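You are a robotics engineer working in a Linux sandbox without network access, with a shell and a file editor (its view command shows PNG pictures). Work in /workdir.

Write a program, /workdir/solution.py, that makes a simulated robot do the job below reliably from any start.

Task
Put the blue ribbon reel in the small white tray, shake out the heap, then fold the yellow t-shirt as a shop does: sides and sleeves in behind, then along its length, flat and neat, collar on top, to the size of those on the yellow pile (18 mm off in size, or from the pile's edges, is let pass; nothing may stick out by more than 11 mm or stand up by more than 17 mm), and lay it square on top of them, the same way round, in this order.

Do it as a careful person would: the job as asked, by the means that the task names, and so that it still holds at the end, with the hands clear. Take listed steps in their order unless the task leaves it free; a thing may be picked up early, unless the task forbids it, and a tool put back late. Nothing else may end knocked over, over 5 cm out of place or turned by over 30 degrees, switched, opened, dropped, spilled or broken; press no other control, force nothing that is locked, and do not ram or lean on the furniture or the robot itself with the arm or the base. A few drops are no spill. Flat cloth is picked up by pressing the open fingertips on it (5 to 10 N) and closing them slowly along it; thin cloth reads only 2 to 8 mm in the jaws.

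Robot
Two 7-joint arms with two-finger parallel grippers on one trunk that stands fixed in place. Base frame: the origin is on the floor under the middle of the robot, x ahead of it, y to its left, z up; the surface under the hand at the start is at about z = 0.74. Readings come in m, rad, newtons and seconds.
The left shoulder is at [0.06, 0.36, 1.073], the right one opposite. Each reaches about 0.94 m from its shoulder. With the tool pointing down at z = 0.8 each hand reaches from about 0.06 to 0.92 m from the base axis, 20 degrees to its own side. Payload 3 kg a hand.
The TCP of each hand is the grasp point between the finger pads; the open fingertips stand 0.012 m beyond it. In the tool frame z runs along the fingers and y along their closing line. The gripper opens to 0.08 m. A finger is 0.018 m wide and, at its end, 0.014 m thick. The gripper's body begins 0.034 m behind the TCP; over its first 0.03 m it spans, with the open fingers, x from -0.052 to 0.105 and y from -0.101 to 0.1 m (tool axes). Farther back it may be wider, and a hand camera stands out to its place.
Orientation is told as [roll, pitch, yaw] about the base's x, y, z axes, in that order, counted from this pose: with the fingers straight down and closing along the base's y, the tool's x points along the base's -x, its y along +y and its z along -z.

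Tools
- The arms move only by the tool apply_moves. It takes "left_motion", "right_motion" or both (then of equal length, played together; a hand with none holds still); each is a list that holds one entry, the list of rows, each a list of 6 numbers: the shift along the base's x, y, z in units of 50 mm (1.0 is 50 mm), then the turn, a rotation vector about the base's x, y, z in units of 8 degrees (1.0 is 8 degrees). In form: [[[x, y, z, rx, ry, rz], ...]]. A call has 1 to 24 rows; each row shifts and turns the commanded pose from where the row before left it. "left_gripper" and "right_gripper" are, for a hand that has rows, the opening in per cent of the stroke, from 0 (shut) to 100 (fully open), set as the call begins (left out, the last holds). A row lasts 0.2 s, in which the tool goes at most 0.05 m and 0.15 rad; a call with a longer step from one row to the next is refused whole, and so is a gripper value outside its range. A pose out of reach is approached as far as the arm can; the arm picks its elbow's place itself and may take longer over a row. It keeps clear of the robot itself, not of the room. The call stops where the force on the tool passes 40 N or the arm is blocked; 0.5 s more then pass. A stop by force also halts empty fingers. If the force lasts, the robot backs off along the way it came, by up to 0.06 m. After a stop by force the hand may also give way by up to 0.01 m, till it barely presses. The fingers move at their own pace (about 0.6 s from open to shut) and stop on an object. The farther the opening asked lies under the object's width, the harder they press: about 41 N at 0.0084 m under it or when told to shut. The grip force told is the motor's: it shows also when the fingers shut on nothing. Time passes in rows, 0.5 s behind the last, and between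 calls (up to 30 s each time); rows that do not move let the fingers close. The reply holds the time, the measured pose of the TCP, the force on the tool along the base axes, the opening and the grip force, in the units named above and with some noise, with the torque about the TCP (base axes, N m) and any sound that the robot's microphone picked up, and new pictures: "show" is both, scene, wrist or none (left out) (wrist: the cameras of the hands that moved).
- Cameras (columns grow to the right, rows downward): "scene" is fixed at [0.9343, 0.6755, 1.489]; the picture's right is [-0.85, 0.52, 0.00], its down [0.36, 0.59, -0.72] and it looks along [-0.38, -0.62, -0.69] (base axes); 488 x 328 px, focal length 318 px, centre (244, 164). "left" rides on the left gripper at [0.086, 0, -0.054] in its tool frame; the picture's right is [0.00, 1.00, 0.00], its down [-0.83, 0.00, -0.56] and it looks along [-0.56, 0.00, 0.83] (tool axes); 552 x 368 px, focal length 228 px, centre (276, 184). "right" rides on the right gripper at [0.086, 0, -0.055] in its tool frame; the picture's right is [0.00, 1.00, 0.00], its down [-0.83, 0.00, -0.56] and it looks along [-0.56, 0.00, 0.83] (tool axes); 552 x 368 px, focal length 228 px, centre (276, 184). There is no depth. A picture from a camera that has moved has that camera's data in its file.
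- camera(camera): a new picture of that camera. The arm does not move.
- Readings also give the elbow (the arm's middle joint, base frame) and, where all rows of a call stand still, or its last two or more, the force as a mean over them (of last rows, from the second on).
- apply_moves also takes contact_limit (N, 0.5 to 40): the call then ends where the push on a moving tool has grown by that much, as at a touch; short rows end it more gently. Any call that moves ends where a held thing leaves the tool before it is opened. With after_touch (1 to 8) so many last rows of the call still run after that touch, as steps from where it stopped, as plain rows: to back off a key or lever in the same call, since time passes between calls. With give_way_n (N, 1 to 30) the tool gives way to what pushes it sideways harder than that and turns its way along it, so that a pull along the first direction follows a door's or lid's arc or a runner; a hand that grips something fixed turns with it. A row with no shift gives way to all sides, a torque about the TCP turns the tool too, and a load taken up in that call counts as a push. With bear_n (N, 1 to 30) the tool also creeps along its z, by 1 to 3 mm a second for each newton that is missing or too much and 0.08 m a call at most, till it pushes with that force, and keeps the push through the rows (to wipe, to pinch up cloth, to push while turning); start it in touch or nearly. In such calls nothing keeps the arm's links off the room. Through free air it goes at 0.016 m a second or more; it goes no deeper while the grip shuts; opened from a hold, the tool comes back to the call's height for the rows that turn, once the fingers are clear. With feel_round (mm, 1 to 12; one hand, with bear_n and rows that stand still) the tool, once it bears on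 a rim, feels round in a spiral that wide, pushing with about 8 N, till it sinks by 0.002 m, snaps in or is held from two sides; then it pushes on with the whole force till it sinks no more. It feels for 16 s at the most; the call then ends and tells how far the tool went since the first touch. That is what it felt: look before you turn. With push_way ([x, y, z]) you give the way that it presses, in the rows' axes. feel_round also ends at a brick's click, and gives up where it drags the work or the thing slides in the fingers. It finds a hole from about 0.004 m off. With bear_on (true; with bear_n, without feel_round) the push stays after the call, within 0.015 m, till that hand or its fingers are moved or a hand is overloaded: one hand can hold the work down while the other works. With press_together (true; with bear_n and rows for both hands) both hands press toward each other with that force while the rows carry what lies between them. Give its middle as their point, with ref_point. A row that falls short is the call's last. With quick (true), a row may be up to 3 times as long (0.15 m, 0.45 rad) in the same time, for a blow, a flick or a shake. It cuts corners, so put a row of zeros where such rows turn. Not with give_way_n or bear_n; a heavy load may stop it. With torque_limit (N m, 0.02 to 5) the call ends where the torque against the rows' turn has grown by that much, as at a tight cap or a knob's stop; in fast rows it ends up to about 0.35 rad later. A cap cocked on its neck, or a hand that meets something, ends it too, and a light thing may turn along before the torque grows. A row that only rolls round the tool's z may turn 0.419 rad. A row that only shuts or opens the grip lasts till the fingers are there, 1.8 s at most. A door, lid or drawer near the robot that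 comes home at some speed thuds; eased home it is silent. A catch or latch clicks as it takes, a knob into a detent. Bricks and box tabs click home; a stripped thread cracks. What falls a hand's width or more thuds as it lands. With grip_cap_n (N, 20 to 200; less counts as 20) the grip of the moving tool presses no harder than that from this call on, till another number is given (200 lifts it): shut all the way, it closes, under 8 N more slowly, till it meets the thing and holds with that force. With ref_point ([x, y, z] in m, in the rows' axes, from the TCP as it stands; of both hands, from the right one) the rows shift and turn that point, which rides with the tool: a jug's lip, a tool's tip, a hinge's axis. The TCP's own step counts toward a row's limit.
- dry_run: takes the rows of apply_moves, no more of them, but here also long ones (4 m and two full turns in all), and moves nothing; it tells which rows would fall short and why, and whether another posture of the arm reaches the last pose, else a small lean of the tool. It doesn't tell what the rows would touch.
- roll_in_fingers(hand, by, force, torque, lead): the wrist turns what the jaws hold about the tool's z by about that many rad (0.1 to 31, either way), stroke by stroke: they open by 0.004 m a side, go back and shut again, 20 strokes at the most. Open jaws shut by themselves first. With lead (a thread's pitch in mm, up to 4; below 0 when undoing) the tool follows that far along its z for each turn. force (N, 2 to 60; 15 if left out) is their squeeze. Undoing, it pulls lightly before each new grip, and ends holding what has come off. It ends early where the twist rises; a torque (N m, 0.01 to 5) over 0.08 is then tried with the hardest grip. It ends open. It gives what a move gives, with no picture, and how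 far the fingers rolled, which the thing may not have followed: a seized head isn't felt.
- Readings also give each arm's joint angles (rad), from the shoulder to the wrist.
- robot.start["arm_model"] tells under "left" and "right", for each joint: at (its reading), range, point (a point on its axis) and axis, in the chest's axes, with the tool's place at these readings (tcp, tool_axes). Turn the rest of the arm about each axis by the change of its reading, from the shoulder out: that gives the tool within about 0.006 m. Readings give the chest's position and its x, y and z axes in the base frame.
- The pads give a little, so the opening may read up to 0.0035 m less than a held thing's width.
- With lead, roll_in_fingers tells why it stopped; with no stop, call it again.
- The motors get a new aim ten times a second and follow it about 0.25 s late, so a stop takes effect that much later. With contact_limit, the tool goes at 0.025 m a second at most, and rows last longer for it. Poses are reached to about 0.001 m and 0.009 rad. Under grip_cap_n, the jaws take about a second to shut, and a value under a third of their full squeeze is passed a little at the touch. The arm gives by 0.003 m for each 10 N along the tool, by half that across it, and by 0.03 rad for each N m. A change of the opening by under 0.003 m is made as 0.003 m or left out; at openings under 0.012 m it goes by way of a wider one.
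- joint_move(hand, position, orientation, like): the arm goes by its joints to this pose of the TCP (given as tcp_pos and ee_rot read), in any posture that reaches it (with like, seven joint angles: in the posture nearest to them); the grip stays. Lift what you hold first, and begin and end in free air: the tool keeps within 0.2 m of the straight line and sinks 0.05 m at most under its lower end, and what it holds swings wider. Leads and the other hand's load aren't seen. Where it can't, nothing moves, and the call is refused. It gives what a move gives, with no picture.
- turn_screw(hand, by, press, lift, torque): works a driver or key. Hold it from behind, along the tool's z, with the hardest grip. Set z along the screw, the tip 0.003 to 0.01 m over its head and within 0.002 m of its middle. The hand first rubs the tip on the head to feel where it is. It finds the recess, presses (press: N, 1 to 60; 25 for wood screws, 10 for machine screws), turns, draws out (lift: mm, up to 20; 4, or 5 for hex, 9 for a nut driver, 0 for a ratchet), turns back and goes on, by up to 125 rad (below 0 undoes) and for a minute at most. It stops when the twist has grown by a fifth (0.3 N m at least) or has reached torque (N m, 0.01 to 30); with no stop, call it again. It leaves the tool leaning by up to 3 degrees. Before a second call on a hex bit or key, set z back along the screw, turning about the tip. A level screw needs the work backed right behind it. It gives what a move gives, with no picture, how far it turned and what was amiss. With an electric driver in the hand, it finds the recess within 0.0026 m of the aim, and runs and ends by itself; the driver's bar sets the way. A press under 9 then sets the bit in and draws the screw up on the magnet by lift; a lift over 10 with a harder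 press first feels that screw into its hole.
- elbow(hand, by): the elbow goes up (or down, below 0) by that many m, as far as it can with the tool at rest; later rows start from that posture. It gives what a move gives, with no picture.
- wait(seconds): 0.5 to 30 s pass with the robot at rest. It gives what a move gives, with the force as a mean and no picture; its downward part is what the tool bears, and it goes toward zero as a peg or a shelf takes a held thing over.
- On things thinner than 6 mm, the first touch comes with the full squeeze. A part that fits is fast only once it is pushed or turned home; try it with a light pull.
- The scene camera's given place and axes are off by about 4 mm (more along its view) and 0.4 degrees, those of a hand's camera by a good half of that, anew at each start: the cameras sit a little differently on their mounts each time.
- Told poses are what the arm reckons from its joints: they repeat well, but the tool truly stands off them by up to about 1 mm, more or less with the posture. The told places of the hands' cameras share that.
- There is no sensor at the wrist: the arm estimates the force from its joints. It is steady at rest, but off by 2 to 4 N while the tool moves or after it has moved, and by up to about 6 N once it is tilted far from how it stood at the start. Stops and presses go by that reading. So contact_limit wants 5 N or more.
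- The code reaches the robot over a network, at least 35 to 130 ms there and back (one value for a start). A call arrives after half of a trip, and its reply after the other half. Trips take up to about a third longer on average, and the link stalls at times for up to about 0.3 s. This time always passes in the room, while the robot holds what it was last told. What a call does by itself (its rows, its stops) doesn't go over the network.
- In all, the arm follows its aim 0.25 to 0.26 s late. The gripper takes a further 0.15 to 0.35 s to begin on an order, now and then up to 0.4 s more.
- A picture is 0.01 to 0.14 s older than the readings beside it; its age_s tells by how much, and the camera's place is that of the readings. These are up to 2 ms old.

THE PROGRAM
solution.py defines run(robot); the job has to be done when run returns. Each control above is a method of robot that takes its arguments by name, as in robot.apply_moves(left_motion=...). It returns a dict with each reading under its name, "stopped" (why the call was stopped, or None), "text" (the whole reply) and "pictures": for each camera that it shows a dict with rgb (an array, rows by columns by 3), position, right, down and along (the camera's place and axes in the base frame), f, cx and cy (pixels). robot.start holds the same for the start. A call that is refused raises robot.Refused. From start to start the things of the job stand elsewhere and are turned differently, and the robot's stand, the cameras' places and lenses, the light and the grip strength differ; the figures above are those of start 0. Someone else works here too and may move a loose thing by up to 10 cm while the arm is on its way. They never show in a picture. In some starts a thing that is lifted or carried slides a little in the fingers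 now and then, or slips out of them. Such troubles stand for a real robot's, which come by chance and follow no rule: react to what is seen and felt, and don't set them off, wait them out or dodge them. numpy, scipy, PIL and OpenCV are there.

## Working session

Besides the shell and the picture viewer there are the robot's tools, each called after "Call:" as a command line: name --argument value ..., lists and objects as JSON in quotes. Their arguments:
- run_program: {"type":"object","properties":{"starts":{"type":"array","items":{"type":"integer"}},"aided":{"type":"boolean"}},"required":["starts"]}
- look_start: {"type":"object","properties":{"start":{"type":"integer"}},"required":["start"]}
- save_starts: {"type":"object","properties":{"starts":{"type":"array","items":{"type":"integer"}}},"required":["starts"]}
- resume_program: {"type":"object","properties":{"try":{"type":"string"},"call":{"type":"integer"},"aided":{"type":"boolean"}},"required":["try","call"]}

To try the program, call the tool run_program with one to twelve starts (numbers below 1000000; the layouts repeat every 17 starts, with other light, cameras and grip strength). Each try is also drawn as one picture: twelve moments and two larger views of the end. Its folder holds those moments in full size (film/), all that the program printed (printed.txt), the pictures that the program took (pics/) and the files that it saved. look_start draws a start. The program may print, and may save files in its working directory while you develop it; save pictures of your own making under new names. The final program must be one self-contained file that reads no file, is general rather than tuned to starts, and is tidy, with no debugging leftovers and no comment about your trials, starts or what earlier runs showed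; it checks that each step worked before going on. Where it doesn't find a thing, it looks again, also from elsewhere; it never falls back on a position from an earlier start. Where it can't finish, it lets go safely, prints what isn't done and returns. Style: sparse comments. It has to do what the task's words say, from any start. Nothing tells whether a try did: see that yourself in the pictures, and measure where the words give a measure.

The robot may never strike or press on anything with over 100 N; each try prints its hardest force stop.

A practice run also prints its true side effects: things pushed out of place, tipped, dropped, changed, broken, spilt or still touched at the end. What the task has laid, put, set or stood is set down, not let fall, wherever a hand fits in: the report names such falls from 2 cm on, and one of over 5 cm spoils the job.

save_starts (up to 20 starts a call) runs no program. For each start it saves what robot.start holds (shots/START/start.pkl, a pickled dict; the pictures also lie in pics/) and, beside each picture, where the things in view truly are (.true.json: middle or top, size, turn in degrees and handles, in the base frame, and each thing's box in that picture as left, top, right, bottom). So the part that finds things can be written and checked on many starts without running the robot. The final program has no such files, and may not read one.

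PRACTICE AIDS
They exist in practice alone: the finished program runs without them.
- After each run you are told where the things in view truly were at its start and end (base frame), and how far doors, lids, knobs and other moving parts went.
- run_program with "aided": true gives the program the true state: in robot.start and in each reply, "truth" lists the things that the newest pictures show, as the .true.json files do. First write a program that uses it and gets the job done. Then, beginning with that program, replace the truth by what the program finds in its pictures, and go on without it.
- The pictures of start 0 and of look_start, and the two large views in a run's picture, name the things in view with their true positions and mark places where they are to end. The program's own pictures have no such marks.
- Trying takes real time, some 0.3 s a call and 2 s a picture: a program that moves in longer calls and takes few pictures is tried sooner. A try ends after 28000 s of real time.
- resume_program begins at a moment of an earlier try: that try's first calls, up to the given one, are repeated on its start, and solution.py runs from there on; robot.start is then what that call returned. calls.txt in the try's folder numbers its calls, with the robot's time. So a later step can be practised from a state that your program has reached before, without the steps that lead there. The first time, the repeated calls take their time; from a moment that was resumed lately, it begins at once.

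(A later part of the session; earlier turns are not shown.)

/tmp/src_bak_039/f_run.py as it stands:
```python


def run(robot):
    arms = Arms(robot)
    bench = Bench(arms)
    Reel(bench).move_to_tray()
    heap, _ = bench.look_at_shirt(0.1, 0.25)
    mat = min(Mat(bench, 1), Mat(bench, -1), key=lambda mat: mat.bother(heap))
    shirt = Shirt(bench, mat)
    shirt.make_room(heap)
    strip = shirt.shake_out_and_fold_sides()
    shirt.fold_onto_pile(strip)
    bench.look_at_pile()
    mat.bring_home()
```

```bash
cd /workdir; ls; wc -l src/*.py; cat src/a_motion.py
```

```text
dev
pics
runs
shots
solution.py
src
start0
  283 src/a_motion.py
  207 src/b_vision.py
  139 src/c_cloth.py
  347 src/d_bench.py
  386 src/e_shirt.py
   30 src/f_run.py
 1392 total
"""Put the reel in the tray, shake out the yellow t-shirt, fold it and lay it on the pile."""
from collections import namedtuple
from itertools import product

import cv2
import numpy as np
from scipy.spatial import cKDTree
from scipy.spatial.distance import cdist
from scipy.spatial.transform import Rotation

HANDS = ("left", "right")
SIDE = {"left": 1, "right": -1}
TABLE = 0.74
TIP = 0.012
UP = np.array([0.0, 0.0, 1.0])
STILL = np.zeros(6)
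ROW_UNITS = np.array([0.05] * 3 + [np.radians(8)] * 3)


class Trouble(Exception):
    """A step did not work out."""


def other(hand):
    return "left" if hand == "right" else "right"


def hand_on(side):
    return "left" if side > 0 else "right"


def heading(degrees):
    return np.array([np.cos(np.radians(degrees)), np.sin(np.radians(degrees))])


def bearing(vector):
    return float(np.degrees(np.arctan2(vector[1], vector[0])))


def length(vectors):
    return np.linalg.norm(vectors, axis=-1)


def unit(vector):
    return np.asarray(vector, float) / np.maximum(length(vector), 1e-9)[..., None]


def wrap(degrees, period=360):
    return (degrees + period / 2) % period - period / 2


def at(point, z):
    return np.array([point[0], point[1], z])


def turned(yaw=0.0, lean=0.0, towards=None):
    """Tool turned by yaw, its fingers leaning towards a bearing (by default that of the yaw)."""
    way = heading(yaw if towards is None else towards)
    tilt = Rotation.from_rotvec(np.multiply.outer(np.radians(lean), [way[1], -way[0], 0]))
    return tilt * Rotation.from_euler("z", yaw, degrees=True)


def from_shoulder(hand, point):
    return np.asarray(point) - np.array([0.06, 0.36 * SIDE[hand], 1.073])[:np.shape(point)[-1]]


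def posture(hand, point, rotation):
    """Distance from shoulder to wrist, and the angle between forearm and tool."""
    axis = rotation.apply(-UP)
    flange = from_shoulder(hand, point) - 0.21 * axis
    axial = np.sum(flange * axis, -1)
    radial = length(flange - axial[..., None] * axis) - 0.088
    span = np.hypot(axial, radial)
    return span, np.arctan2(radial, axial) - elbow_angle(span)


def elbow_angle(span):
    return np.arccos(np.clip((span ** 2 + 0.0476) / (0.786 * span), -1, 1))


def strain(hand, point, rotation):
    """How near the arm is to being stretched out or doubled up in a pose; 1 is its limit."""
    span, bend = posture(hand, point, rotation)
    return np.max([span / 0.7, 1.315 - span / 0.7, 0.915 - bend / 3.5], 0)


def bulk(hand, points, rotations):
    """Balls (centres, radius) that cover forearm and hand in each of the poses, with the elbow up."""
    up, jaw = rotations.apply(UP), rotations.apply([0, 0.075, 0])
    flange = forearm = from_shoulder(hand, points) + 0.21 * up
    for _ in range(4):
        left = unit(np.cross(up, forearm))
        wrist = flange + 0.088 * np.cross(up, left)
        slope = np.arcsin(unit(wrist)[:, 2:]) - elbow_angle(length(wrist))[:, None] - 0.21
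        forearm = np.cos(slope) * unit(wrist * [1, 1, 0]) + np.sin(slope) * UP
    wrist += points - from_shoulder(hand, points)
    inner = -SIDE[hand] * left
    return ([(wrist, 0.05), (wrist + 0.06 * inner, 0.05), (points + 0.07 * up, 0.04)]
            + [(wrist - back * forearm, 0.06) for back in (0.22, 0.3)]
            + [(wrist + 0.08 * inner - back * forearm, 0.032) for back in (0.06, 0.12, 0.18)]
            + [(points + height * up, 0.045) for height in (0.12, 0.18, 0.25)]
            + [(points + 0.07 * up + end * jaw, 0.056) for end in (-1, 1)])


def tandem(tips, yaws, sideways, before=None):
    """Poses with the two hands' fingertips close together, leaning so that both arms have room and are at ease."""
    poses, margins, balls, costs = [], [], [], []
    for hand in HANDS:
        leans, tilts = np.array(list(product(range(-27, 28, 3), range(-sideways[hand], sideways[hand] + 1, 4)))).T
        rotations = turned(0, tilts, yaws[hand] + 90) * turned(yaws[hand], leans)
        points = tips[hand] + TIP * rotations.apply(UP)
        span, bend = posture(hand, points, rotations)
        poses.append((points, rotations))
        margins.append(np.min([(span - 0.245) / 0.03, (0.715 - span) / 0.015, (bend - 0.26) / 0.2], 0))
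        balls.append(bulk(hand, points, rotations))
        change = 0 if before is None else np.degrees((rotations * before[hand][1].inv()).magnitude())
        costs.append(1e-4 * (leans ** 2 + tilts ** 2 + 2 * change ** 2))
    room = np.min([cdist(first, second) - one - two for (first, one), (second, two) in product(*balls)], 0)
    margin = np.minimum(np.minimum.outer(*margins), (room - 0.005) / 0.02)
    best = np.unravel_index(np.argmax(np.minimum(margin, 2) - np.add.outer(*costs)), margin.shape)
    return {hand: (points[index], rotations[index]) for hand, (points, rotations), index in zip(HANDS, poses, best)}


def level(hand, point, yaw, best=0, least=-34, most=18):
    """Pose with both fingertips at one height, leaning as near to the best as the arm allows."""
    leans = np.arange(least, most + 1)
    costs = np.maximum(strain(hand, point, turned(yaw, leans)), 0.98) + 2e-4 * np.abs(leans - best)
    return np.asarray(point, float), turned(yaw, leans[np.argmin(costs)])


def stage_of(hand, point, rotation):
    """A pose as place, lean and yaw, the yaw counted the way round that the wrist can go."""
    axis = rotation.apply(UP)
    lean = unit(np.cross(UP, axis)) * np.arccos(np.clip(axis[2], -1, 1))
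    yaw = np.degrees((Rotation.from_rotvec(-lean) * rotation).as_rotvec()[2])
    middle = -40 * SIDE[hand]
    return np.r_[point, lean[:2], np.radians(middle + wrap(yaw - middle))]


def rotation_of(stages):
    return Rotation.from_rotvec(stages[..., 3:] * [1, 1, 0]) * Rotation.from_rotvec(stages[..., 3:] * [0, 0, 1])


def eased(hand, stage):
    """The stage, leaned to or from the shoulder as far as the arm needs."""
    out = unit(from_shoulder(hand, stage[:2]))
    extra = np.radians(np.arange(-35, 55, 0.5))
    choices = stage + np.outer(extra, [0, 0, 0, out[1], -out[0], 0])
    costs = np.maximum(strain(hand, stage[:3], rotation_of(choices)), 0.985) + 1e-3 * np.abs(extra)
    return choices[np.argmin(costs)]


def rows_between(stages):
    turns = rotation_of(stages)
    return np.hstack([np.diff(stages[:, :3], axis=0), (turns[1:] * turns[:-1].inv()).as_rotvec()])


def lifted(poses, z):
    return {hand: (at(point, z), rotation) for hand, (point, rotation) in poses.items()}


class Arms:
    """Moves, grips and pictures. A station is {hand: (point, rotation or None)} in base coordinates."""

    def __init__(self, robot):
        self.robot = robot
        self.state = robot.wait(seconds=0.5)

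    def position(self, hand):
        return np.array(self.state[hand + "_tcp_pos"])

    def rotation(self, hand):
        return Rotation.from_euler("xyz", self.state[hand + "_ee_rot"])

    def gap(self, hand):
        return self.state[hand + "_finger_gap"]

    def holding(self, hands):
        return all(0.0008 < self.gap(hand) < 0.02 for hand in hands)

    def command(self, control, **arguments):
        try:
            self.state = control(**arguments)
        except self.robot.Refused as refusal:
            raise Trouble(f"a move was refused: {refusal}") from refusal

    def picture(self, camera):
        return self.robot.camera(camera=camera)["pictures"][camera]

    def play(self, rows, grip=None, **options):
        """Run rows (m, rad) for one or both hands; returns why they were stopped, if they were."""
        for hand, steps in rows.items():
            options[hand + "_motion"] = [(np.array(steps) / ROW_UNITS).tolist()]
            if grip is not None:
                options[hand + "_gripper"] = float(grip)
        self.command(self.robot.apply_moves, **options)
        return self.state["stopped"]

    def track(self, stations, step):
        """Stages for each hand from where it is through the stations, one for each row."""
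        now = {hand: stage_of(hand, self.position(hand), self.rotation(hand)) for hand in stations[0]}
        track = {hand: [stage] for hand, stage in now.items()}
        for station in stations:
            legs = {}
            for hand, (point, rotation) in station.items():
                goal = np.r_[point, now[hand][3:]] if rotation is None else stage_of(hand, point, rotation)
                between = np.linspace(now[hand], goal, 13)[1:]
                legs[hand] = np.array([track[hand][-1]] + [eased(hand, stage) for stage in between])
                now[hand] = goal
            rows = np.array([rows_between(leg) for leg in legs.values()])
            effort = np.maximum(length(rows[..., :3]) / step, length(rows[..., 3:]) / 0.135).max(0)
            spent = np.r_[0, np.cumsum(effort + 1e-6)]
            marks = np.linspace(0, spent[-1], int(np.ceil(spent[-1])) + 1)[1:]
            for hand, leg in legs.items():
                track[hand] += list(np.column_stack([np.interp(marks, spent, values) for values in leg.T]))
        return {hand: np.array(stages) for hand, stages in track.items()}

    def move(self, *stations, grip=None, step=0.047):
        """Go through the stations and check the arrival."""
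        track = self.track(stations, step)
        for first in range(0, max(map(len, track.values())) - 1, 24):
            part = {hand: stages[first:first + 25] for hand, stages in track.items()}
            stopped = self.play({hand: rows_between(stages) for hand, stages in part.items()}, grip)
            if stopped:
                raise Trouble(f"a move was stopped: {stopped}")
            for hand, stages in part.items():
                twist = (rotation_of(stages[-1]) * self.rotation(hand).inv()).magnitude()
                if length(stages[-1, :3] - self.position(hand)) > 0.015 or twist > 0.25:
                    raise Trouble(f"the {hand} hand did not arrive")

    def carry(self, *stations, step=0.047):
        self.move(*stations, step=step)
        if not self.holding(stations[0]):
            raise Trouble("the shirt slipped out of a hand")

    def shifted(self, shift, hands=HANDS):
        return {hand: (self.position(hand) + shift, None) for hand in hands}

    def grip(self, hands, opening, rows=4, **options):
        return self.play({hand: [STILL] * rows for hand in hands}, opening, **options)

    def rise(self, hands, z, grip=None):
        low = {hand: (at(self.position(hand), z), None) for hand in hands if self.position(hand)[2] < z - 0.01}
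        if low:
            self.move(low, grip=grip)

    def right_elbows(self):
        """Bring elbows that have wandered sideways back over their arms."""
        for hand in HANDS:
            across = heading(bearing(from_shoulder(hand, self.position(hand))) + 90)
            if abs(from_shoulder(hand, self.state[hand + "_elbow"])[:2] @ across) > 0.06:
                self.command(self.robot.elbow, hand=hand, by=0.3)

    def reset(self, hand):
        """Take the arm by its joints to a plain posture in front of its shoulder."""
        try:
            self.state = self.robot.joint_move(hand=hand, position=[0.5, 0.36 * SIDE[hand], 1.07],
                                               orientation=[0, 0, 0], like=[0, -0.3, 0, 2.4, 0, 1.0, 0])
        except self.robot.Refused as refusal:
            print(f"The {hand} arm keeps its posture: {refusal}")

    def pinch(self, poses, opening, clear=0.011, force=7):
        """Press the open fingertips on the cloth and close them along it."""
        def above(height):
            return {hand: (point + rotation.apply(UP) * height / rotation.apply(UP)[2], rotation)
                    for hand, (point, rotation) in poses.items()}

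        self.move(above(0.11), above(clear + 0.025), above(clear + 0.01), above(clear), grip=opening)
        for _ in range(4):
            self.grip(poses, None, bear_n=force)
            if all(self.state[hand + "_ft_force"][2] > 4 or self.position(hand)[2] < point[2] + 0.004
                   for hand, (point, _) in poses.items()):
                break
        self.grip(poses, 0, bear_n=force)
        if not self.holding(poses):
            raise Trouble("a pinch came up empty")

    def shake(self, hands, times=2):
        swing = np.array([0.05, 0, 0.075, 0, 0, 0])
        rows = [-swing, STILL, swing, STILL] * times + [STILL] * 2
        self.play({hand: rows for hand in hands}, quick=True)
        if not self.holding(hands):
            raise Trouble("the shirt slipped out of a hand")
```

```bash
cd /workdir; cat src/b_vision.py src/c_cloth.py
```

```text
CELL = 0.002
ORIGIN = np.array([0.1, -1.2])
SHAPE = (560, 1020)
GRID = ORIGIN + CELL * np.stack(np.indices(SHAPE), -1)
MAT_SIZE = np.array([0.30, 0.25])
PILE_SIZE = np.array([0.244, 0.215])
PILE_TOP = TABLE + 0.049
TRAY_FLOOR = TABLE + 0.004
REEL_HEIGHT = 0.022
CORNERS = np.array([[1, 1], [-1, 1], [-1, -1], [1, -1]])

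Box = namedtuple("Box", "centre yaw size")


def cells(points):
    """Base points as (column, row) of the map."""
    return ((np.asarray(points) - ORIGIN) / CELL)[..., ::-1]


def places(columns_rows):
    return ORIGIN + CELL * np.asarray(columns_rows, float)[..., ::-1]


def disc(radius):
    size = 2 * int(round(radius / CELL)) + 1
    return cv2.getStructuringElement(cv2.MORPH_ELLIPSE, (size, size))


def grown(mask, by):
    change = cv2.dilate if by > 0 else cv2.erode
    return change(mask.astype("u1"), disc(abs(by))) > 0


def painted(polygon):
    mask = np.zeros(SHAPE, "u1")
    cv2.fillPoly(mask, [np.round(cells(polygon) * 8).astype("i4")], 1, shift=3)
    return mask > 0


def axes(yaw):
    return np.array([heading(yaw), heading(yaw + 90)])


def corners(box, margin=0.0):
    return placed(box, CORNERS * (box.size / 2 + margin))


def outlines(mask, least=0.0):
    """Outlines of a mask's patches in base coordinates, the largest first."""
    found = cv2.findContours(mask.astype("u1"), cv2.RETR_EXTERNAL, cv2.CHAIN_APPROX_NONE)[0]
    found = [line for line in found if cv2.contourArea(line) * CELL ** 2 > least]
    return [places(line[:, 0]) for line in sorted(found, key=cv2.contourArea, reverse=True)]


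def bounds(points, yaw):
    local = points @ axes(yaw).T
    low, high = local.min(0), local.max(0)
    return Box((low + high) / 2 @ axes(yaw), yaw, high - low)


def enclosing(points, near_yaw=0.0):
    """The least rectangle round the points, its yaw within 45 degrees of the one given."""
    yaw = cv2.minAreaRect(np.asarray(points, "f4"))[2]
    return bounds(points, near_yaw + wrap(yaw - near_yaw, 90))


def local(frame, points):
    return (np.asarray(points) - frame.centre) @ axes(frame.yaw).T


def placed(frame, points):
    return frame.centre + np.asarray(points) @ axes(frame.yaw)


def distance_to(box, points):
    return length(np.maximum(np.abs(local(box, points)) - box.size / 2, 0))


def along(polygon, step):
    """Evenly spaced points round a polygon and its outward normals there."""
    closed = np.vstack([polygon, polygon[:1]])
    run = np.r_[0, np.cumsum(length(np.diff(closed, axis=0)))]
    points = np.column_stack([np.interp(np.arange(0, run[-1], step), run, closed[:, k]) for k in (0, 1)])
    reach = max(1, int(round(0.008 / step)))
    tangents = np.roll(points, -reach, 0) - np.roll(points, reach, 0)
    normals = tangents[:, ::-1] * [1, -1] / np.maximum(length(tangents), 1e-9)[:, None]
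    return points, normals * np.sign(np.sum(normals * (points - points.mean(0))))


def settle(edge, line, centre, yaw):
    """Draw a shape's edge (points, normals) onto a seen outline; also tells how much of it then matches."""
    seen, normals = along(line, 0.003)
    tree = cKDTree(np.hstack([seen, 0.025 * normals]))
    for limit in (0.03, 0.03, 0.025, 0.02, 0.02, 0.015, 0.015, 0.012, 0.012):
        points, outward = centre + edge[0] @ axes(yaw), edge[1] @ axes(yaw)
        distance, index = tree.query(np.hstack([points, 0.025 * outward]))
        weight = np.clip(1 - (distance / limit) ** 2, 0, 1)
        pivot = points.mean(0)
        arm = points - pivot
        slopes = np.column_stack([outward, arm[:, 0] * outward[:, 1] - arm[:, 1] * outward[:, 0]])
        errors = np.sum((seen[index] - points) * outward, axis=1)
        normal = (slopes.T * weight) @ slopes + np.diag([0.5, 0.5, 0.005])
        change = np.linalg.solve(normal, (slopes.T * weight) @ errors)
        turn = np.degrees(change[2])
        centre, yaw = pivot + change[:2] + (centre - pivot) @ axes(turn), yaw + turn
    return centre, wrap(yaw), np.mean(distance < 0.015)


class Map:
    """A wrist picture as it falls on a level plane, sorted by colour."""

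    def __init__(self, picture, z, held=False):
        offset = np.dstack([GRID, np.full(SHAPE, z)]) - picture["position"]
        depth = np.maximum(offset @ picture["along"], 1e-6)
        right, down = offset @ picture["right"] / depth, offset @ picture["down"] / depth
        column = picture["cx"] + picture["f"] * right - 0.5
        row = picture["cy"] + picture["f"] * down - 0.5
        height, width = picture["rgb"].shape[:2]
        fingers = down > 0.07 if held else (down > 0.24) & (np.abs(right) > 0.27)
        self.seen = (column > 1) & (column < width - 2) & (row > 1) & (row < height - 2) & ~fingers
        smooth = cv2.GaussianBlur(picture["rgb"].astype("f4"), (0, 0), 0.7)
        self.rgb = cv2.remap(smooth, column.astype("f4"), row.astype("f4"), cv2.INTER_LINEAR)
        self.log = np.log(self.rgb + 4)
        self.warm = self.log[..., 1] - self.log[..., 2]
        self.green = self.log[..., 1] - self.log[..., 0]
        self.yellowness = np.minimum(self.warm + 2 * self.green, self.warm - 0.2)
        self.yellow = self.seen & (self.yellowness > 0.21)
        self.pink = self.seen & (self.warm < 0) & (self.green < -0.45)
        self.grey = self.seen & (np.abs(self.warm) < 0.25) & (np.abs(self.green) < 0.17)
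        self.light = self.rgb.min(2)


def agreed(maps, test):
    """Where every map that sees a place passes the test."""
    passed = [test(view) | ~view.seen for view in maps]
    return np.all(passed, 0) & np.any([view.seen for view in maps], 0)


def find_pile(picture):
    """The mat (its yaw towards the collars), the middle of the top shirt and how sure that is; or None."""
    low, high = Map(picture, TABLE + 0.008), Map(picture, PILE_TOP - 0.004)
    found = []
    for line in outlines(low.yellow | low.pink, 0.025):
        patch = painted(cv2.convexHull(line.astype("f4"))[:, 0])
        tops = outlines((high.yellow | high.pink) & grown(patch, 0.03), 0.02)
        if not tops or low.grey[grown(patch, 0.012) & ~grown(patch, 0.004)].mean() < 0.25:
            continue
        top = enclosing(tops[0])
        whole = grown(patch, 0.005) | (low.grey & grown(patch, 0.06))
        rim = outlines(grown(grown(whole, -0.005), 0.005))[0]
        shape = corners(Box(np.zeros(2), 0, MAT_SIZE))
        centre, yaw, match = max((settle(along(shape, 0.006), rim, top.centre, top.yaw + turn) for turn in (0, 90)),
                                 key=lambda fit: fit[2])
        flower = high.pink & painted(corners(top))
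        if flower.sum() > 100 and match > 0.5:
            if (GRID[flower].mean(0) - top.centre) @ heading(yaw) > 0:
                yaw = wrap(yaw + 180)
            found.append((Box(centre, yaw, MAT_SIZE), bounds(tops[0], yaw).centre, match))
    return max(found, key=lambda pile: pile[2], default=None)


def find_edge(maps, axis, span, stretch):
    """The first clear line across an axis on the way through span, seen along stretch."""
    index = np.arange(*np.round((np.array(span) - ORIGIN[axis]) / CELL).astype(int),
                      1 if span[1] > span[0] else -1)
    first, last = np.round((np.array(stretch) - ORIGIN[1 - axis]) / CELL).astype(int)
    hits = looks = 0
    for view in maps:
        log, seen = np.moveaxis(view.log, axis, 0), np.moveaxis(view.seen, axis, 0)
        log = cv2.blur(np.ascontiguousarray(log), (9, 3))
        change = (log[index + 4] - log[index - 4])[:, first:last]
        valid = (seen[index + 5] & seen[index - 5])[:, first:last]
        size = np.abs(change[..., 1] - change[..., 2]) + 0.5 * np.abs(change[..., 1])
        hits = hits + (np.minimum(size / 0.12, 1) * valid).sum(1)
        looks = looks + valid.sum(1)
    score = hits / np.maximum(looks, 60)
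    if score.max() < 0.5:
        return None
    start = int(np.argmax(score > 0.85 * score.max()))
    return ORIGIN[axis] + CELL * index[start + int(np.argmax(score[start:start + 8]))]


def find_reel(picture, z, region):
    """Middle of the white flange with its dark bore, and how clearly it shows."""
    view = Map(picture, z)
    light = cv2.blur(view.light, (3, 3))
    flange = np.full(SHAPE, 255, "f4")
    for angle in range(0, 360, 30):
        shift = np.round(0.016 * heading(angle) / CELL).astype(int)
        flange = np.minimum(flange, np.roll(light * view.seen, shift, (0, 1)))
    score = np.where(region & view.seen, (flange - light) / np.percentile(light[view.seen], 99.9), 0)
    best = np.unravel_index(np.argmax(score), SHAPE)
    return GRID[best], score[best]


def find_tray(picture, region, held=False):
    view = Map(picture, TABLE + 0.016, held)
    white = view.grey & region
    found = []
    for line in outlines(grown(grown(white, 0.006), -0.006), 0.007):
        box = enclosing(line)
        inside = painted(corners(box, -0.01))
        if np.abs(box.size - 0.12).max() < 0.025 and view.seen[painted(corners(box))].mean() > 0.9:
            found.append((np.median(view.light[inside]), box))
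    return max(found, key=lambda item: item[0])[1] if found else None


# Half the outline of the flat shirt: from its middle towards the collar, and sideways.
HALF_SHIRT = np.array([[0.225, 0.0], [0.2375, 0.055], [0.196, 0.155], [0.108, 0.263], [0.035, 0.21],
                       [0.05, 0.173], [-0.2375, 0.168], [-0.2375, 0.0]])
SHIRT = np.vstack([HALF_SHIRT, HALF_SHIRT[-2:0:-1] * [1, -1]])
SHIRT_LENGTH = 0.485
# The side folds at hem and shoulder; both ends, the hem most, spread on their way onto the pile.
ENDS = np.array([-0.2375, 0.221])
FOLDS = np.array([0.091, 0.096])
WIDTHS = 2 * (FOLDS + 0.004)
# Places to hold it by: where they lie on the outline, and which way is outwards there.
MARKS = {"hem": ([ENDS[0], FOLDS[0]], [-1, 0]), "shoulder": ([ENDS[1], FOLDS[1]], [1, 0]),
         "corner": ([-0.2375, 0.168], [-1, 1]), "cuff": ([0.108, 0.263], [0.1, 1])}
PRINT = np.array([0.082, 0.0])
INSET = 0.018

Lie = namedtuple("Lie", "centre yaw match overlap")
Grasp = namedtuple("Grasp", "own spot doubt")


def area(mask):
    return mask.sum() * CELL ** 2


def covered(mask, points):
    columns, rows = np.round(cells(points)).astype(int).T
    return mask[np.clip(rows, 0, SHAPE[0] - 1), np.clip(columns, 0, SHAPE[1] - 1)]


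def sharpness(mask, points):
    """How little cloth lies round each of the points."""
    kernel = disc(0.05).astype("f4")
    return 1 - covered(cv2.filter2D(mask.astype("f4"), -1, kernel / kernel.sum()), points)


def inside_tip(mask, point):
    """Where to pinch the corner of the cloth that lies at a point of its outline."""
    cloth = GRID[mask]
    return point + 0.023 * unit(cloth[length(cloth - point) < 0.04].mean(0) - point)


def inside_edge(mask, point, outward):
    """Where to pinch the edge of the cloth that lies about at a point."""
    probes = point + np.outer(np.arange(-0.08, 0.08, 0.001), outward)
    probes = probes[covered(mask, probes)]
    return probes[-1] - INSET * outward if len(probes) else point


def farthest(line, direction):
    return line[np.argmax(line @ unit(direction))]


def folded(side):
    """Outline of the shirt with one side folded away."""
    shape = SHIRT.copy()
    shape[:, 1] = side * np.minimum(side * shape[:, 1], np.interp(shape[:, 0], ENDS, WIDTHS / 2))
    return shape


def settled_lie(mask, shape, centre, yaw):
    centre, yaw, match = settle(along(shape, 0.006), outlines(mask)[0], centre, yaw)
    flat = painted(centre + shape @ axes(yaw))
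    return Lie(centre, yaw, match, (flat & mask).sum() / (flat | mask).sum())


def fit_shirt(mask, shape=SHIRT):
    """The way a flat shirt would lie to match most of the patch's outline."""
    coarse, size = 3 * CELL, 60
    small = cv2.resize(mask[:558].astype("f4"), None, fx=1 / 3, fy=1 / 3, interpolation=cv2.INTER_AREA)
    trials = []
    for yaw in range(0, 360, 6):
        flat = np.zeros((2 * size + 1,) * 2, "u1")
        cv2.fillPoly(flat, [np.round(shape @ axes(yaw) / coarse + size)[:, ::-1].astype("i4")], 1)
        flat = flat.astype("f4")
        pattern = 1.06 * flat - cv2.GaussianBlur(flat, (0, 0), 3)
        score = cv2.matchTemplate(np.pad(small, size), pattern, cv2.TM_CCORR)
        place = np.array(np.unravel_index(score.argmax(), score.shape))
        trials.append((score.max(), ORIGIN + CELL + coarse * place, yaw))
    trials.sort(key=lambda trial: -trial[0])
    lies = [settled_lie(mask, shape, centre, yaw) for _, centre, yaw in trials[:12]]
    return max(lies, key=lambda lie: lie.match + lie.overlap)


def shows_print(flower, lie):
    return area(flower & (length(GRID - placed(lie, PRINT)) < 0.085)) > 0.0001


def find_grasp(mask, lie, mark, side):
    """Where to pinch a mark of the shirt, going by the outline round about it."""
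    point, outward = np.array(MARKS[mark]) * [1, side]
    line = outlines(mask)[0]
    points, normals = along(SHIRT, 0.004)
    close = length(points - point) < (0.15 if mark == "shoulder" else 0.11)
    near = Lie(*settle((points[close], normals[close]), line, lie.centre, lie.yaw), lie.overlap)
    guess, way = placed(near, point), unit(outward) @ axes(near.yaw)
    if mark in ("shoulder", "hem"):
        spot = inside_edge(mask, guess, way)
    else:
        spot = inside_tip(mask, line[np.argmax(line @ way - 0.5 * length(line - guess))])
    own = point - INSET * unit(outward)
    return Grasp(own, spot, 1 - near.match + 5 * length(spot - placed(near, own)))


def edge_line(mask, frame, side, stretch=(-0.2, 0.17)):
    """Slope and offset, within a frame, of the cloth's edge on one side, and how far it strays from straight."""
    points = local(frame, outlines(mask)[0])
    points = points[(points[:, 1] * side > 0.04) & (points[:, 0] > stretch[0]) & (points[:, 0] < stretch[1])]
    if len(points) < 20:
        raise Trouble("an edge of the shirt was not found")
    fit = np.polyfit(*points.T, 1)
    return fit, np.abs(np.polyval(fit, points[:, 0]) - points[:, 1]).max()


def find_strip(mask, yaw):
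    """The shirt with both sides folded in, provided that it is straight and of the right size."""
    line = outlines(mask)[0]
    box = enclosing(line, yaw)
    (upper, stray_up), (lower, stray_down) = (edge_line(mask, box, side) for side in (1, -1))
    slope, offset = (upper + lower) / 2
    strip = Box(placed(box, [0, offset]), box.yaw + np.degrees(slope), np.array([box.size[0], (upper - lower)[1]]))
    beyond = np.abs(local(strip, line)[:, 1]).max() - WIDTHS.max() / 2
    misfit = np.abs(np.polyval(upper - lower, ENDS) - WIDTHS).max()
    if max(stray_up, stray_down, beyond) > 0.012 or misfit > 0.015 or strip.size[0] < SHIRT_LENGTH - 0.025:
        raise Trouble("the sides are not folded neatly")
    return strip


def packet_errors(pictures, pile):
    """By how much the folded shirt overhangs the pile, exceeds its size and has its print out of place."""
    maps = [Map(picture, PILE_TOP + 0.014) for picture in pictures]
    around = painted(corners(pile, 0.06))
    cloth = agreed(maps, lambda view: view.yellow | view.pink) & around
    flower = agreed(maps, lambda view: view.pink) & around
    if area(flower) < 0.002:
        raise Trouble("the shirt does not lie face up on the pile")
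    points = local(pile, outlines(grown(grown(cloth, -0.002), 0.002))[0])
    return ((np.abs(points) - PILE_SIZE / 2).max(), (np.ptp(points, axis=0) - PILE_SIZE).max(),
            np.abs(local(pile, GRID[flower].mean(0)) - PRINT + [PILE_SIZE[0] / 2, 0]).max())
```

```bash
cd /workdir; cat src/d_bench.py src/f_run.py
```

```text
class Bench:
    """The table and where things stand on it."""

    def __init__(self, arms):
        self.arms = arms
        self.near = self.left = self.mat = self.pile = self.tray = self.eyes = None

    def views(self, y, spread=0.2, x=None):
        """Pictures from both hands, held side by side high over the table."""
        arms = self.arms
        x = max(0.46, self.near + 0.17) if x is None else x
        station = {hand: (np.array([x, y + spread * SIDE[hand], 1.22]), turned(0, -10)) for hand in HANDS}
        try:
            arms.rise(HANDS, 0.88, 100)
            arms.move(station, grip=100)
        except Trouble:
            for hand in HANDS:
                arms.reset(hand)
            arms.move(station, grip=100)
        arms.right_elbows()
        pictures = [arms.picture(hand) for hand in HANDS]
        self.eyes = [picture["position"][:2] for picture in pictures]
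        return pictures

    def park(self, hand):
        self.arms.rise([hand], 0.9)
        self.arms.move({hand: (np.array([0.44, 0.5 * SIDE[hand], 1.08]), turned())})

    def top(self, margin=0.0):
        """Where the table is, on the map."""
        x, y = GRID[..., 0], GRID[..., 1]
        return (x > self.near + margin) & (x < self.near + 0.75) & (y < self.left - margin)

    def note_pile(self, pictures, expected=None):
        """Update the places of mat and pile; one that is expected settles which way round they are."""
        found = sorted(filter(None, map(find_pile, pictures)), key=lambda pile: -pile[2])
        found = [pile for pile in found if pile[2] > found[0][2] - 0.1]
        if found:
            about = (expected or found[0][0]).yaw
            yaw = about + np.mean([wrap(mat.yaw - about, 180) for mat, _, _ in found])
            self.mat = Box(np.mean([mat.centre for mat, _, _ in found], 0), yaw, MAT_SIZE)
            self.pile = Box(np.mean([(mat.centre + top) / 2 for mat, top, _ in found], 0), yaw, PILE_SIZE)
        return bool(found)

    def survey(self):
        for x, y in ((0.45, 0), (0.5, -0.15), (0.42, 0.15)):
            pictures = self.views(y, 0.28, x)
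            if self.note_pile(pictures):
                maps = [Map(picture, TABLE) for picture in pictures]
                x, y = self.mat.centre
                self.left = find_edge(maps, 1, (y + 0.17, 0.8), (x - 0.15, x + 0.5))
                self.near = self.left and find_edge(maps, 0, (x, 0.15), (-0.6, self.left))
                if self.near:
                    return pictures
        raise Trouble("the pile and the table's edges were not found")

    def look_at_pile(self, expected):
        x, y = expected.centre
        for place in ((np.clip(y, -0.25, 0.25), 0.16, max(x, 0.46)), (0, 0.28)):
            pictures = self.views(*place)
            if self.note_pile(pictures, expected):
                return pictures
        raise Trouble("the pile was lost from sight")

    def look_for_tray(self, pictures):
        region = self.top(-0.03) & ~painted(corners(self.mat, 0.02))
        for y in (None, -0.35, 0.0):
            if y is not None:
                pictures = self.views(y, 0.25)
            for picture in pictures[::-1]:
                self.tray = find_tray(picture, region) or self.tray
                if self.tray:
                    return
        raise Trouble("the tray was not found")

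    def shirt_in(self, pictures):
        """The loose shirt's patch on the table and its print; None if it does not show."""
        maps = [Map(picture, TABLE + 0.004) for picture in pictures]
        for view, picture in zip(maps, pictures):
            eye, top = picture["position"], corners(self.pile, 0.016)
            shadow = eye[:2] + (top - eye[:2]) * (eye[2] - TABLE) / (eye[2] - PILE_TOP)
            view.seen &= ~painted(cv2.convexHull(np.vstack([top, shadow]).astype("f4"))[:, 0])
        cloth = agreed(maps, lambda view: view.yellow | view.pink) & self.top(-0.04)
        lines = outlines(grown(grown(grown(cloth, 0.004), -0.008), 0.004), 0.008)
        if not lines:
            return None
        mask = painted(lines[0])
        return mask, agreed(maps, lambda view: view.pink) & mask

    def look_at_shirt(self, y, spread=0.2, x=None):
        for place in ((y, spread, x), (0.1, 0.28), (-0.25, 0.28)):
            pictures = self.views(*place)
            self.note_pile(pictures, self.mat)
            found = self.shirt_in(pictures)
            if found:
                return found
        raise Trouble("the shirt was not found")

    def hidden(self, points, normals):
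        """How far an outline faces away from the cameras, where it may be no more than a heap's skyline."""
        rays = points - np.array(self.eyes)[:, None]
        return np.maximum(np.sum(rays * normals, -1).min(0), 0)

    def crowding(self, points):
        """By how much a hand would lack room to pinch at the points."""
        return np.max([self.near + 0.015 - points[..., 0], points[..., 1] - self.left + 0.02,
                       0.11 - distance_to(self.pile, points), 0.04 - distance_to(self.tray, points),
                       0 * points[..., 0]], 0)


class Reel:
    hand = "right"

    def __init__(self, bench):
        self.bench, self.arms = bench, bench.arms

    def seen_in(self, picture, region):
        """Where the reel stands, on the pile or on the table; None if it is not seen."""
        on_pile = painted(corners(self.bench.pile, 0.005))
        found = [(find_reel(picture, z + REEL_HEIGHT, region & part), z)
                 for z, part in ((PILE_TOP, on_pile), (TABLE, ~grown(on_pile, 0.02)))]
        (point, score), z = max(found, key=lambda item: item[0][1])
        return at(point, z) if score > 0.35 else None

    def in_tray(self, picture):
        inside = painted(corners(self.bench.tray, -0.02))
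        return find_reel(picture, TRAY_FLOOR + REEL_HEIGHT, inside)[1] > 0.35

    def over(self, point, lean, height):
        rotation = turned(bearing(from_shoulder(self.hand, point)), lean)
        return {self.hand: (point + rotation.apply(UP) * height, rotation)}

    def pick(self, reel, lean):
        arms, hand = self.arms, self.hand
        for height in (0.13, 0.05, 0.05, 0.05):
            arms.move(self.over(reel + 0.015 * UP, lean, height), grip=100)
            seen = self.seen_in(arms.picture(hand), length(GRID - reel[:2]) < 0.16)
            if seen is None:
                raise Trouble("the reel was lost from sight")
            moved, reel = length(seen - reel), seen
            if height < 0.1 and moved < 0.01:
                break
        arms.move(*[self.over(reel + 0.015 * UP, lean, height) for height in (0.03, 0)], step=0.025)
        arms.grip([hand], 0)
        self.check_grip()
        return reel

    def held(self):
        return 0.018 < self.arms.gap(self.hand) < 0.056

    def check_grip(self):
        if not self.held():
            raise Trouble("the reel is not in the hand")

    def set_down(self, point, lean):
        arms, hand = self.arms, self.hand
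        arms.move(*[self.over(point + 0.035 * UP, lean, height) for height in (0.025, 0)], step=0.025)
        arms.play({hand: [np.r_[-0.004 * UP, 0, 0, 0]] * 7}, contact_limit=5)
        arms.grip([hand], 80)
        arms.move(self.over(point + 0.015 * UP, lean, 0.16))

    def put(self, lean):
        arms, hand, bench = self.arms, self.hand, self.bench
        arms.rise([hand], 0.89)
        for _ in range(4):
            arms.move(self.over(at(bench.tray.centre, TRAY_FLOOR + 0.015), lean, 0.14))
            self.check_grip()
            bench.tray = find_tray(arms.picture(hand), length(GRID - bench.tray.centre) < 0.25, True) or bench.tray
            arms.move(self.over(at(bench.tray.centre, TRAY_FLOOR + 0.015), lean, 0.06))
            self.check_grip()
            view = Map(arms.picture(hand), TABLE + 0.016, held=True)
            if view.grey[view.seen & painted(corners(bench.tray, -0.012))].mean() > 0.8:
                return self.set_down(at(bench.tray.centre, TRAY_FLOOR), lean)
        raise Trouble("the tray was lost from sight")

    def move_to_tray(self):
        bench, hand = self.bench, self.hand
        pictures = bench.survey()
        for _ in range(5):
            bench.look_for_tray(pictures)
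            if any(map(self.in_tray, pictures)):
                return
            found = [self.seen_in(picture, bench.top(-0.03)) for picture in pictures]
            reel = next((point for point in found if point is not None), None)
            try:
                if reel is None:
                    raise Trouble("the reel was not found")
                goal = self.over(at(bench.tray.centre, TABLE + 0.02), np.arange(19), 0)[hand]
                lean = np.argmin(np.maximum(strain(hand, *goal), 0.97))
                bench.park(other(hand))
                reel = self.pick(reel, lean)
                self.put(lean)
                if self.in_tray(self.arms.picture(hand)):
                    return
            except Trouble as trouble:
                print("Trying the reel again:", trouble)
                if self.held():
                    self.arms.rise([hand], 0.89)
                    self.arms.move(self.over(reel, lean, 0.14))
                    self.set_down(reel, lean)
            pictures = bench.views(-0.1, 0.28)
            bench.note_pile(pictures, bench.mat)
        raise Trouble("the reel did not get into the tray")


class Mat:
    """Slides the mat with the pile on it, out of the way, up to the shirt and home again.

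    The shirt is folded across the table, at a slight slant, with its collar to one side;
    the pile is turned to match.
    """

    GAP = 0.025
    SLANT = 7

    def __init__(self, bench, side):
        self.bench, self.arms, self.side = bench, bench.arms, side
        self.home = bench.mat
        yaw, x = (90 - self.SLANT) * side, max(0.44, bench.near + 0.125)
        run = (SHIRT_LENGTH / 2 + self.GAP + MAT_SIZE[0] / 2) * heading(yaw)
        tray = corners(bench.tray)[:, 1].max()
        if side > 0:
            y, self.zone = min(0.14, bench.left - 0.255), min(0.15, bench.left - 0.3)
        else:
            y = min(max(-0.14, tray + 0.26), bench.left - 0.08 + run[1])
            self.zone = min(max(-0.15, tray + 0.29), bench.left - 0.565)
        in_line = self.clear_of_tray(Box(np.array([x, y - run[1]]), yaw, MAT_SIZE))
        self.folding_place = in_line.centre + run
        # Nearer to the robot's middle, the arms cannot draw the shirt all the way onto the pile.
        self.unease = 2 * max(0.14 - side * y, 0)
        self.aside = self.clear_of_tray(Box(np.array([x, self.zone - 0.48 * side]), yaw, MAT_SIZE))
        midway = bearing(heading(self.home.yaw) + heading(yaw))
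        self.corner = max(CORNERS, key=lambda corner: (corner @ axes(midway))[1])

    def clear_of_tray(self, mat, way=(-1, 0)):
        tray = self.bench.tray
        while min(distance_to(mat, corners(tray)).min(), distance_to(tray, corners(mat)).min()) < 0.032:
            mat = mat._replace(centre=mat.centre + 0.003 * np.array(way))
        return mat

    def cage(self, mat, corner, out=0.0, up=0.0):
        """The hands with two opposite corners of the mat between their fingertips."""
        station = {}
        for hand in HANDS:
            inward = -unit(corner @ axes(mat.yaw)) * SIDE[hand]
            tips = placed(mat, corner * SIDE[hand] * MAT_SIZE / 2) + inward * (0.0035 - out)
            _, rotation = level(hand, at(tips, TABLE + TIP), bearing(inward), 6, 2, 10)
            station[hand] = at(tips, TABLE + 0.0037 + up) + rotation.apply(UP) * TIP, rotation
        return station

    def way(self, start, goal):
        """The mat's poses on its way to a goal; it turns where it is farther from the tray."""
        near, far = sorted((start, goal), key=lambda box: distance_to(self.bench.tray, box.centre))
        share = 0.4 if abs(wrap(start.yaw - goal.yaw)) > 20 else 1
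        via = near._replace(centre=near.centre + [0, share * (far.centre - near.centre)[1]])
        way = [start]
        for first, last in ((start, via), (via, goal)):
            shift, turn = last.centre - first.centre, wrap(last.yaw - first.yaw)
            count = int(np.ceil(max(length(shift) / 0.05, abs(turn) / 7)))
            way += [Box(first.centre + shift * part, first.yaw + turn * part, MAT_SIZE)
                    for part in np.linspace(0, 1, count + 1)[1:]]
        return way

    def slide(self, goal, corner):
        arms, way = self.arms, self.way(self.bench.mat, goal)
        arms.move(*[self.cage(way[0], corner, *off) for off in ((0.04, 0.2), (0.012, 0.07), (0.012, 0.025))], grip=35)
        arms.move(*[self.cage(way[0], corner, 0.012, up) for up in (0.013, 0.006, 0.002, 0.001)])
        arms.move(self.cage(way[0], corner, 0.006), *[self.cage(mat, corner) for mat in way], step=0.022)
        arms.move(*[self.cage(goal, corner, *off) for off in ((0.015, 0.003), (0.03, 0.06), (0.04, 0.15))])

    def stands_at(self, goal, shift, turn):
        return length(self.bench.mat.centre - goal.centre) < shift and abs(wrap(self.bench.mat.yaw - goal.yaw)) < turn

    def bring(self, goal, corner, shift, turn):
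        """Slide the mat until it is seen to stand at the goal."""
        for _ in range(4):
            if self.stands_at(goal, shift, turn):
                return
            try:
                self.slide(goal, corner)
            except Trouble as trouble:
                print("Trying the mat again:", trouble)
            self.bench.look_at_pile(goal._replace(yaw=bearing(heading(self.bench.mat.yaw) + heading(goal.yaw))))
        if not self.stands_at(goal, 2 * shift, 2 * turn):
            raise Trouble("the mat did not get to its place")

    def routes(self, end):
        """Routes within reach from home to an end: direct, or with a first leg on which the other corners are held."""
        home = self.home
        on = home._replace(centre=home.centre - [0, 0.11 * self.side])
        veered = Box(np.array([min(end.centre[0] + 0.03, home.centre[0]), on.centre[1]]), 15 * self.side, MAT_SIZE)
        routes = [[(home, end, self.corner)]]
        routes += [[(home, stop, self.corner * [-1, 1]), (stop, end, self.corner)] for stop in (on, veered)]
        routes.sort(key=self.effort)
        return [route for route in routes if self.effort(route) < self.effort(routes[0]) + 0.035]

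    def effort(self, route):
        strains = [strain(hand, *pose) for start, goal, corner in route
                   for mat in (start, goal) for hand, pose in self.cage(mat, corner, 0.012).items()]
        return max(*strains, 0.98) + 0.01 * len(route)

    def room(self, points, route):
        """How far points lie from where the mat and the hands will pass."""
        gaps = []
        for start, goal, corner in route:
            for mat in self.way(start, goal):
                hands = placed(mat, np.outer([1, -1], corner * (MAT_SIZE / 2 + 0.01)))
                gaps += [distance_to(mat, points), cdist(points, hands).min(1) - 0.05]
        return np.min(gaps, 0)

    def route_past(self, heap):
        """A route that takes the mat aside without touching the heap, if there is one."""
        line = outlines(heap)[0]
        return next((route for route in self.routes(self.aside) if self.room(line, route).min() > 0.015), None)

    def free_spot(self):
        """Where a heap can wait while the mat is moved, and how much room it has there."""
        bench = self.bench
        spots = GRID[::10, ::10][bench.top(0.18)[::10, ::10]]
        spots = spots[(spots[:, 0] < bench.near + 0.33) & (np.abs(spots[:, 1]) < 0.62)]
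        route = self.routes(self.aside)[0]
        room = np.minimum(np.minimum(self.room(spots, route), distance_to(bench.tray, spots)), 0.22)
        best = np.argmax(room - 0.05 * length(spots - [0.6, self.zone]))
        return spots[best], room[best]

    def bother(self, heap):
        """How much trouble it is to work on this side."""
        if self.route_past(heap):
            return self.unease
        return self.unease + 0.05 + max(0.15 - self.free_spot()[1], 0)

    def bring_aside(self, route):
        for _, goal, corner in route:
            self.bring(goal, corner, 0.02, 6)

    def bring_to(self, strip):
        """Stand the pile in line with the strip, beyond its hem."""
        centre = placed(strip, [-(strip.size[0] + MAT_SIZE[0]) / 2 - self.GAP, 0])
        centre[1] = min(centre[1], self.bench.left - 0.07)
        self.bring(self.clear_of_tray(Box(centre, strip.yaw, MAT_SIZE)), self.corner, 0.012, 3)

    def bring_home(self):
        self.bench.look_at_pile(self.bench.mat)
        for goal, _, corner in self.routes(self.bench.mat)[0][::-1]:
            self.bring(goal, corner, 0.018, 8)


def attempt(step, undone):
    try:
        step()
        return True
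    except Trouble as trouble:
        print(f"Not done: {undone} ({trouble}).")
        return False


def fold_shirt(bench):
    heap, _ = bench.look_at_shirt(0.1, 0.25)
    mat = min(Mat(bench, 1), Mat(bench, -1), key=lambda mat: mat.bother(heap))
    shirt = Shirt(bench, mat)
    try:
        shirt.fold_and_stack(heap)
    except Trouble:
        shirt.let_go()
        raise
    finally:
        attempt(mat.bring_home, "the pile is not back in its place")


def run(robot):
    arms = Arms(robot)
    bench = Bench(arms)
    if attempt(Reel(bench).move_to_tray, "the reel is not in the tray, and the shirt is not folded"):
        attempt(lambda: fold_shirt(bench), "the shirt does not lie folded on the pile")
    attempt(lambda: arms.rise(HANDS, 1.0), "the hands are not clear")
```

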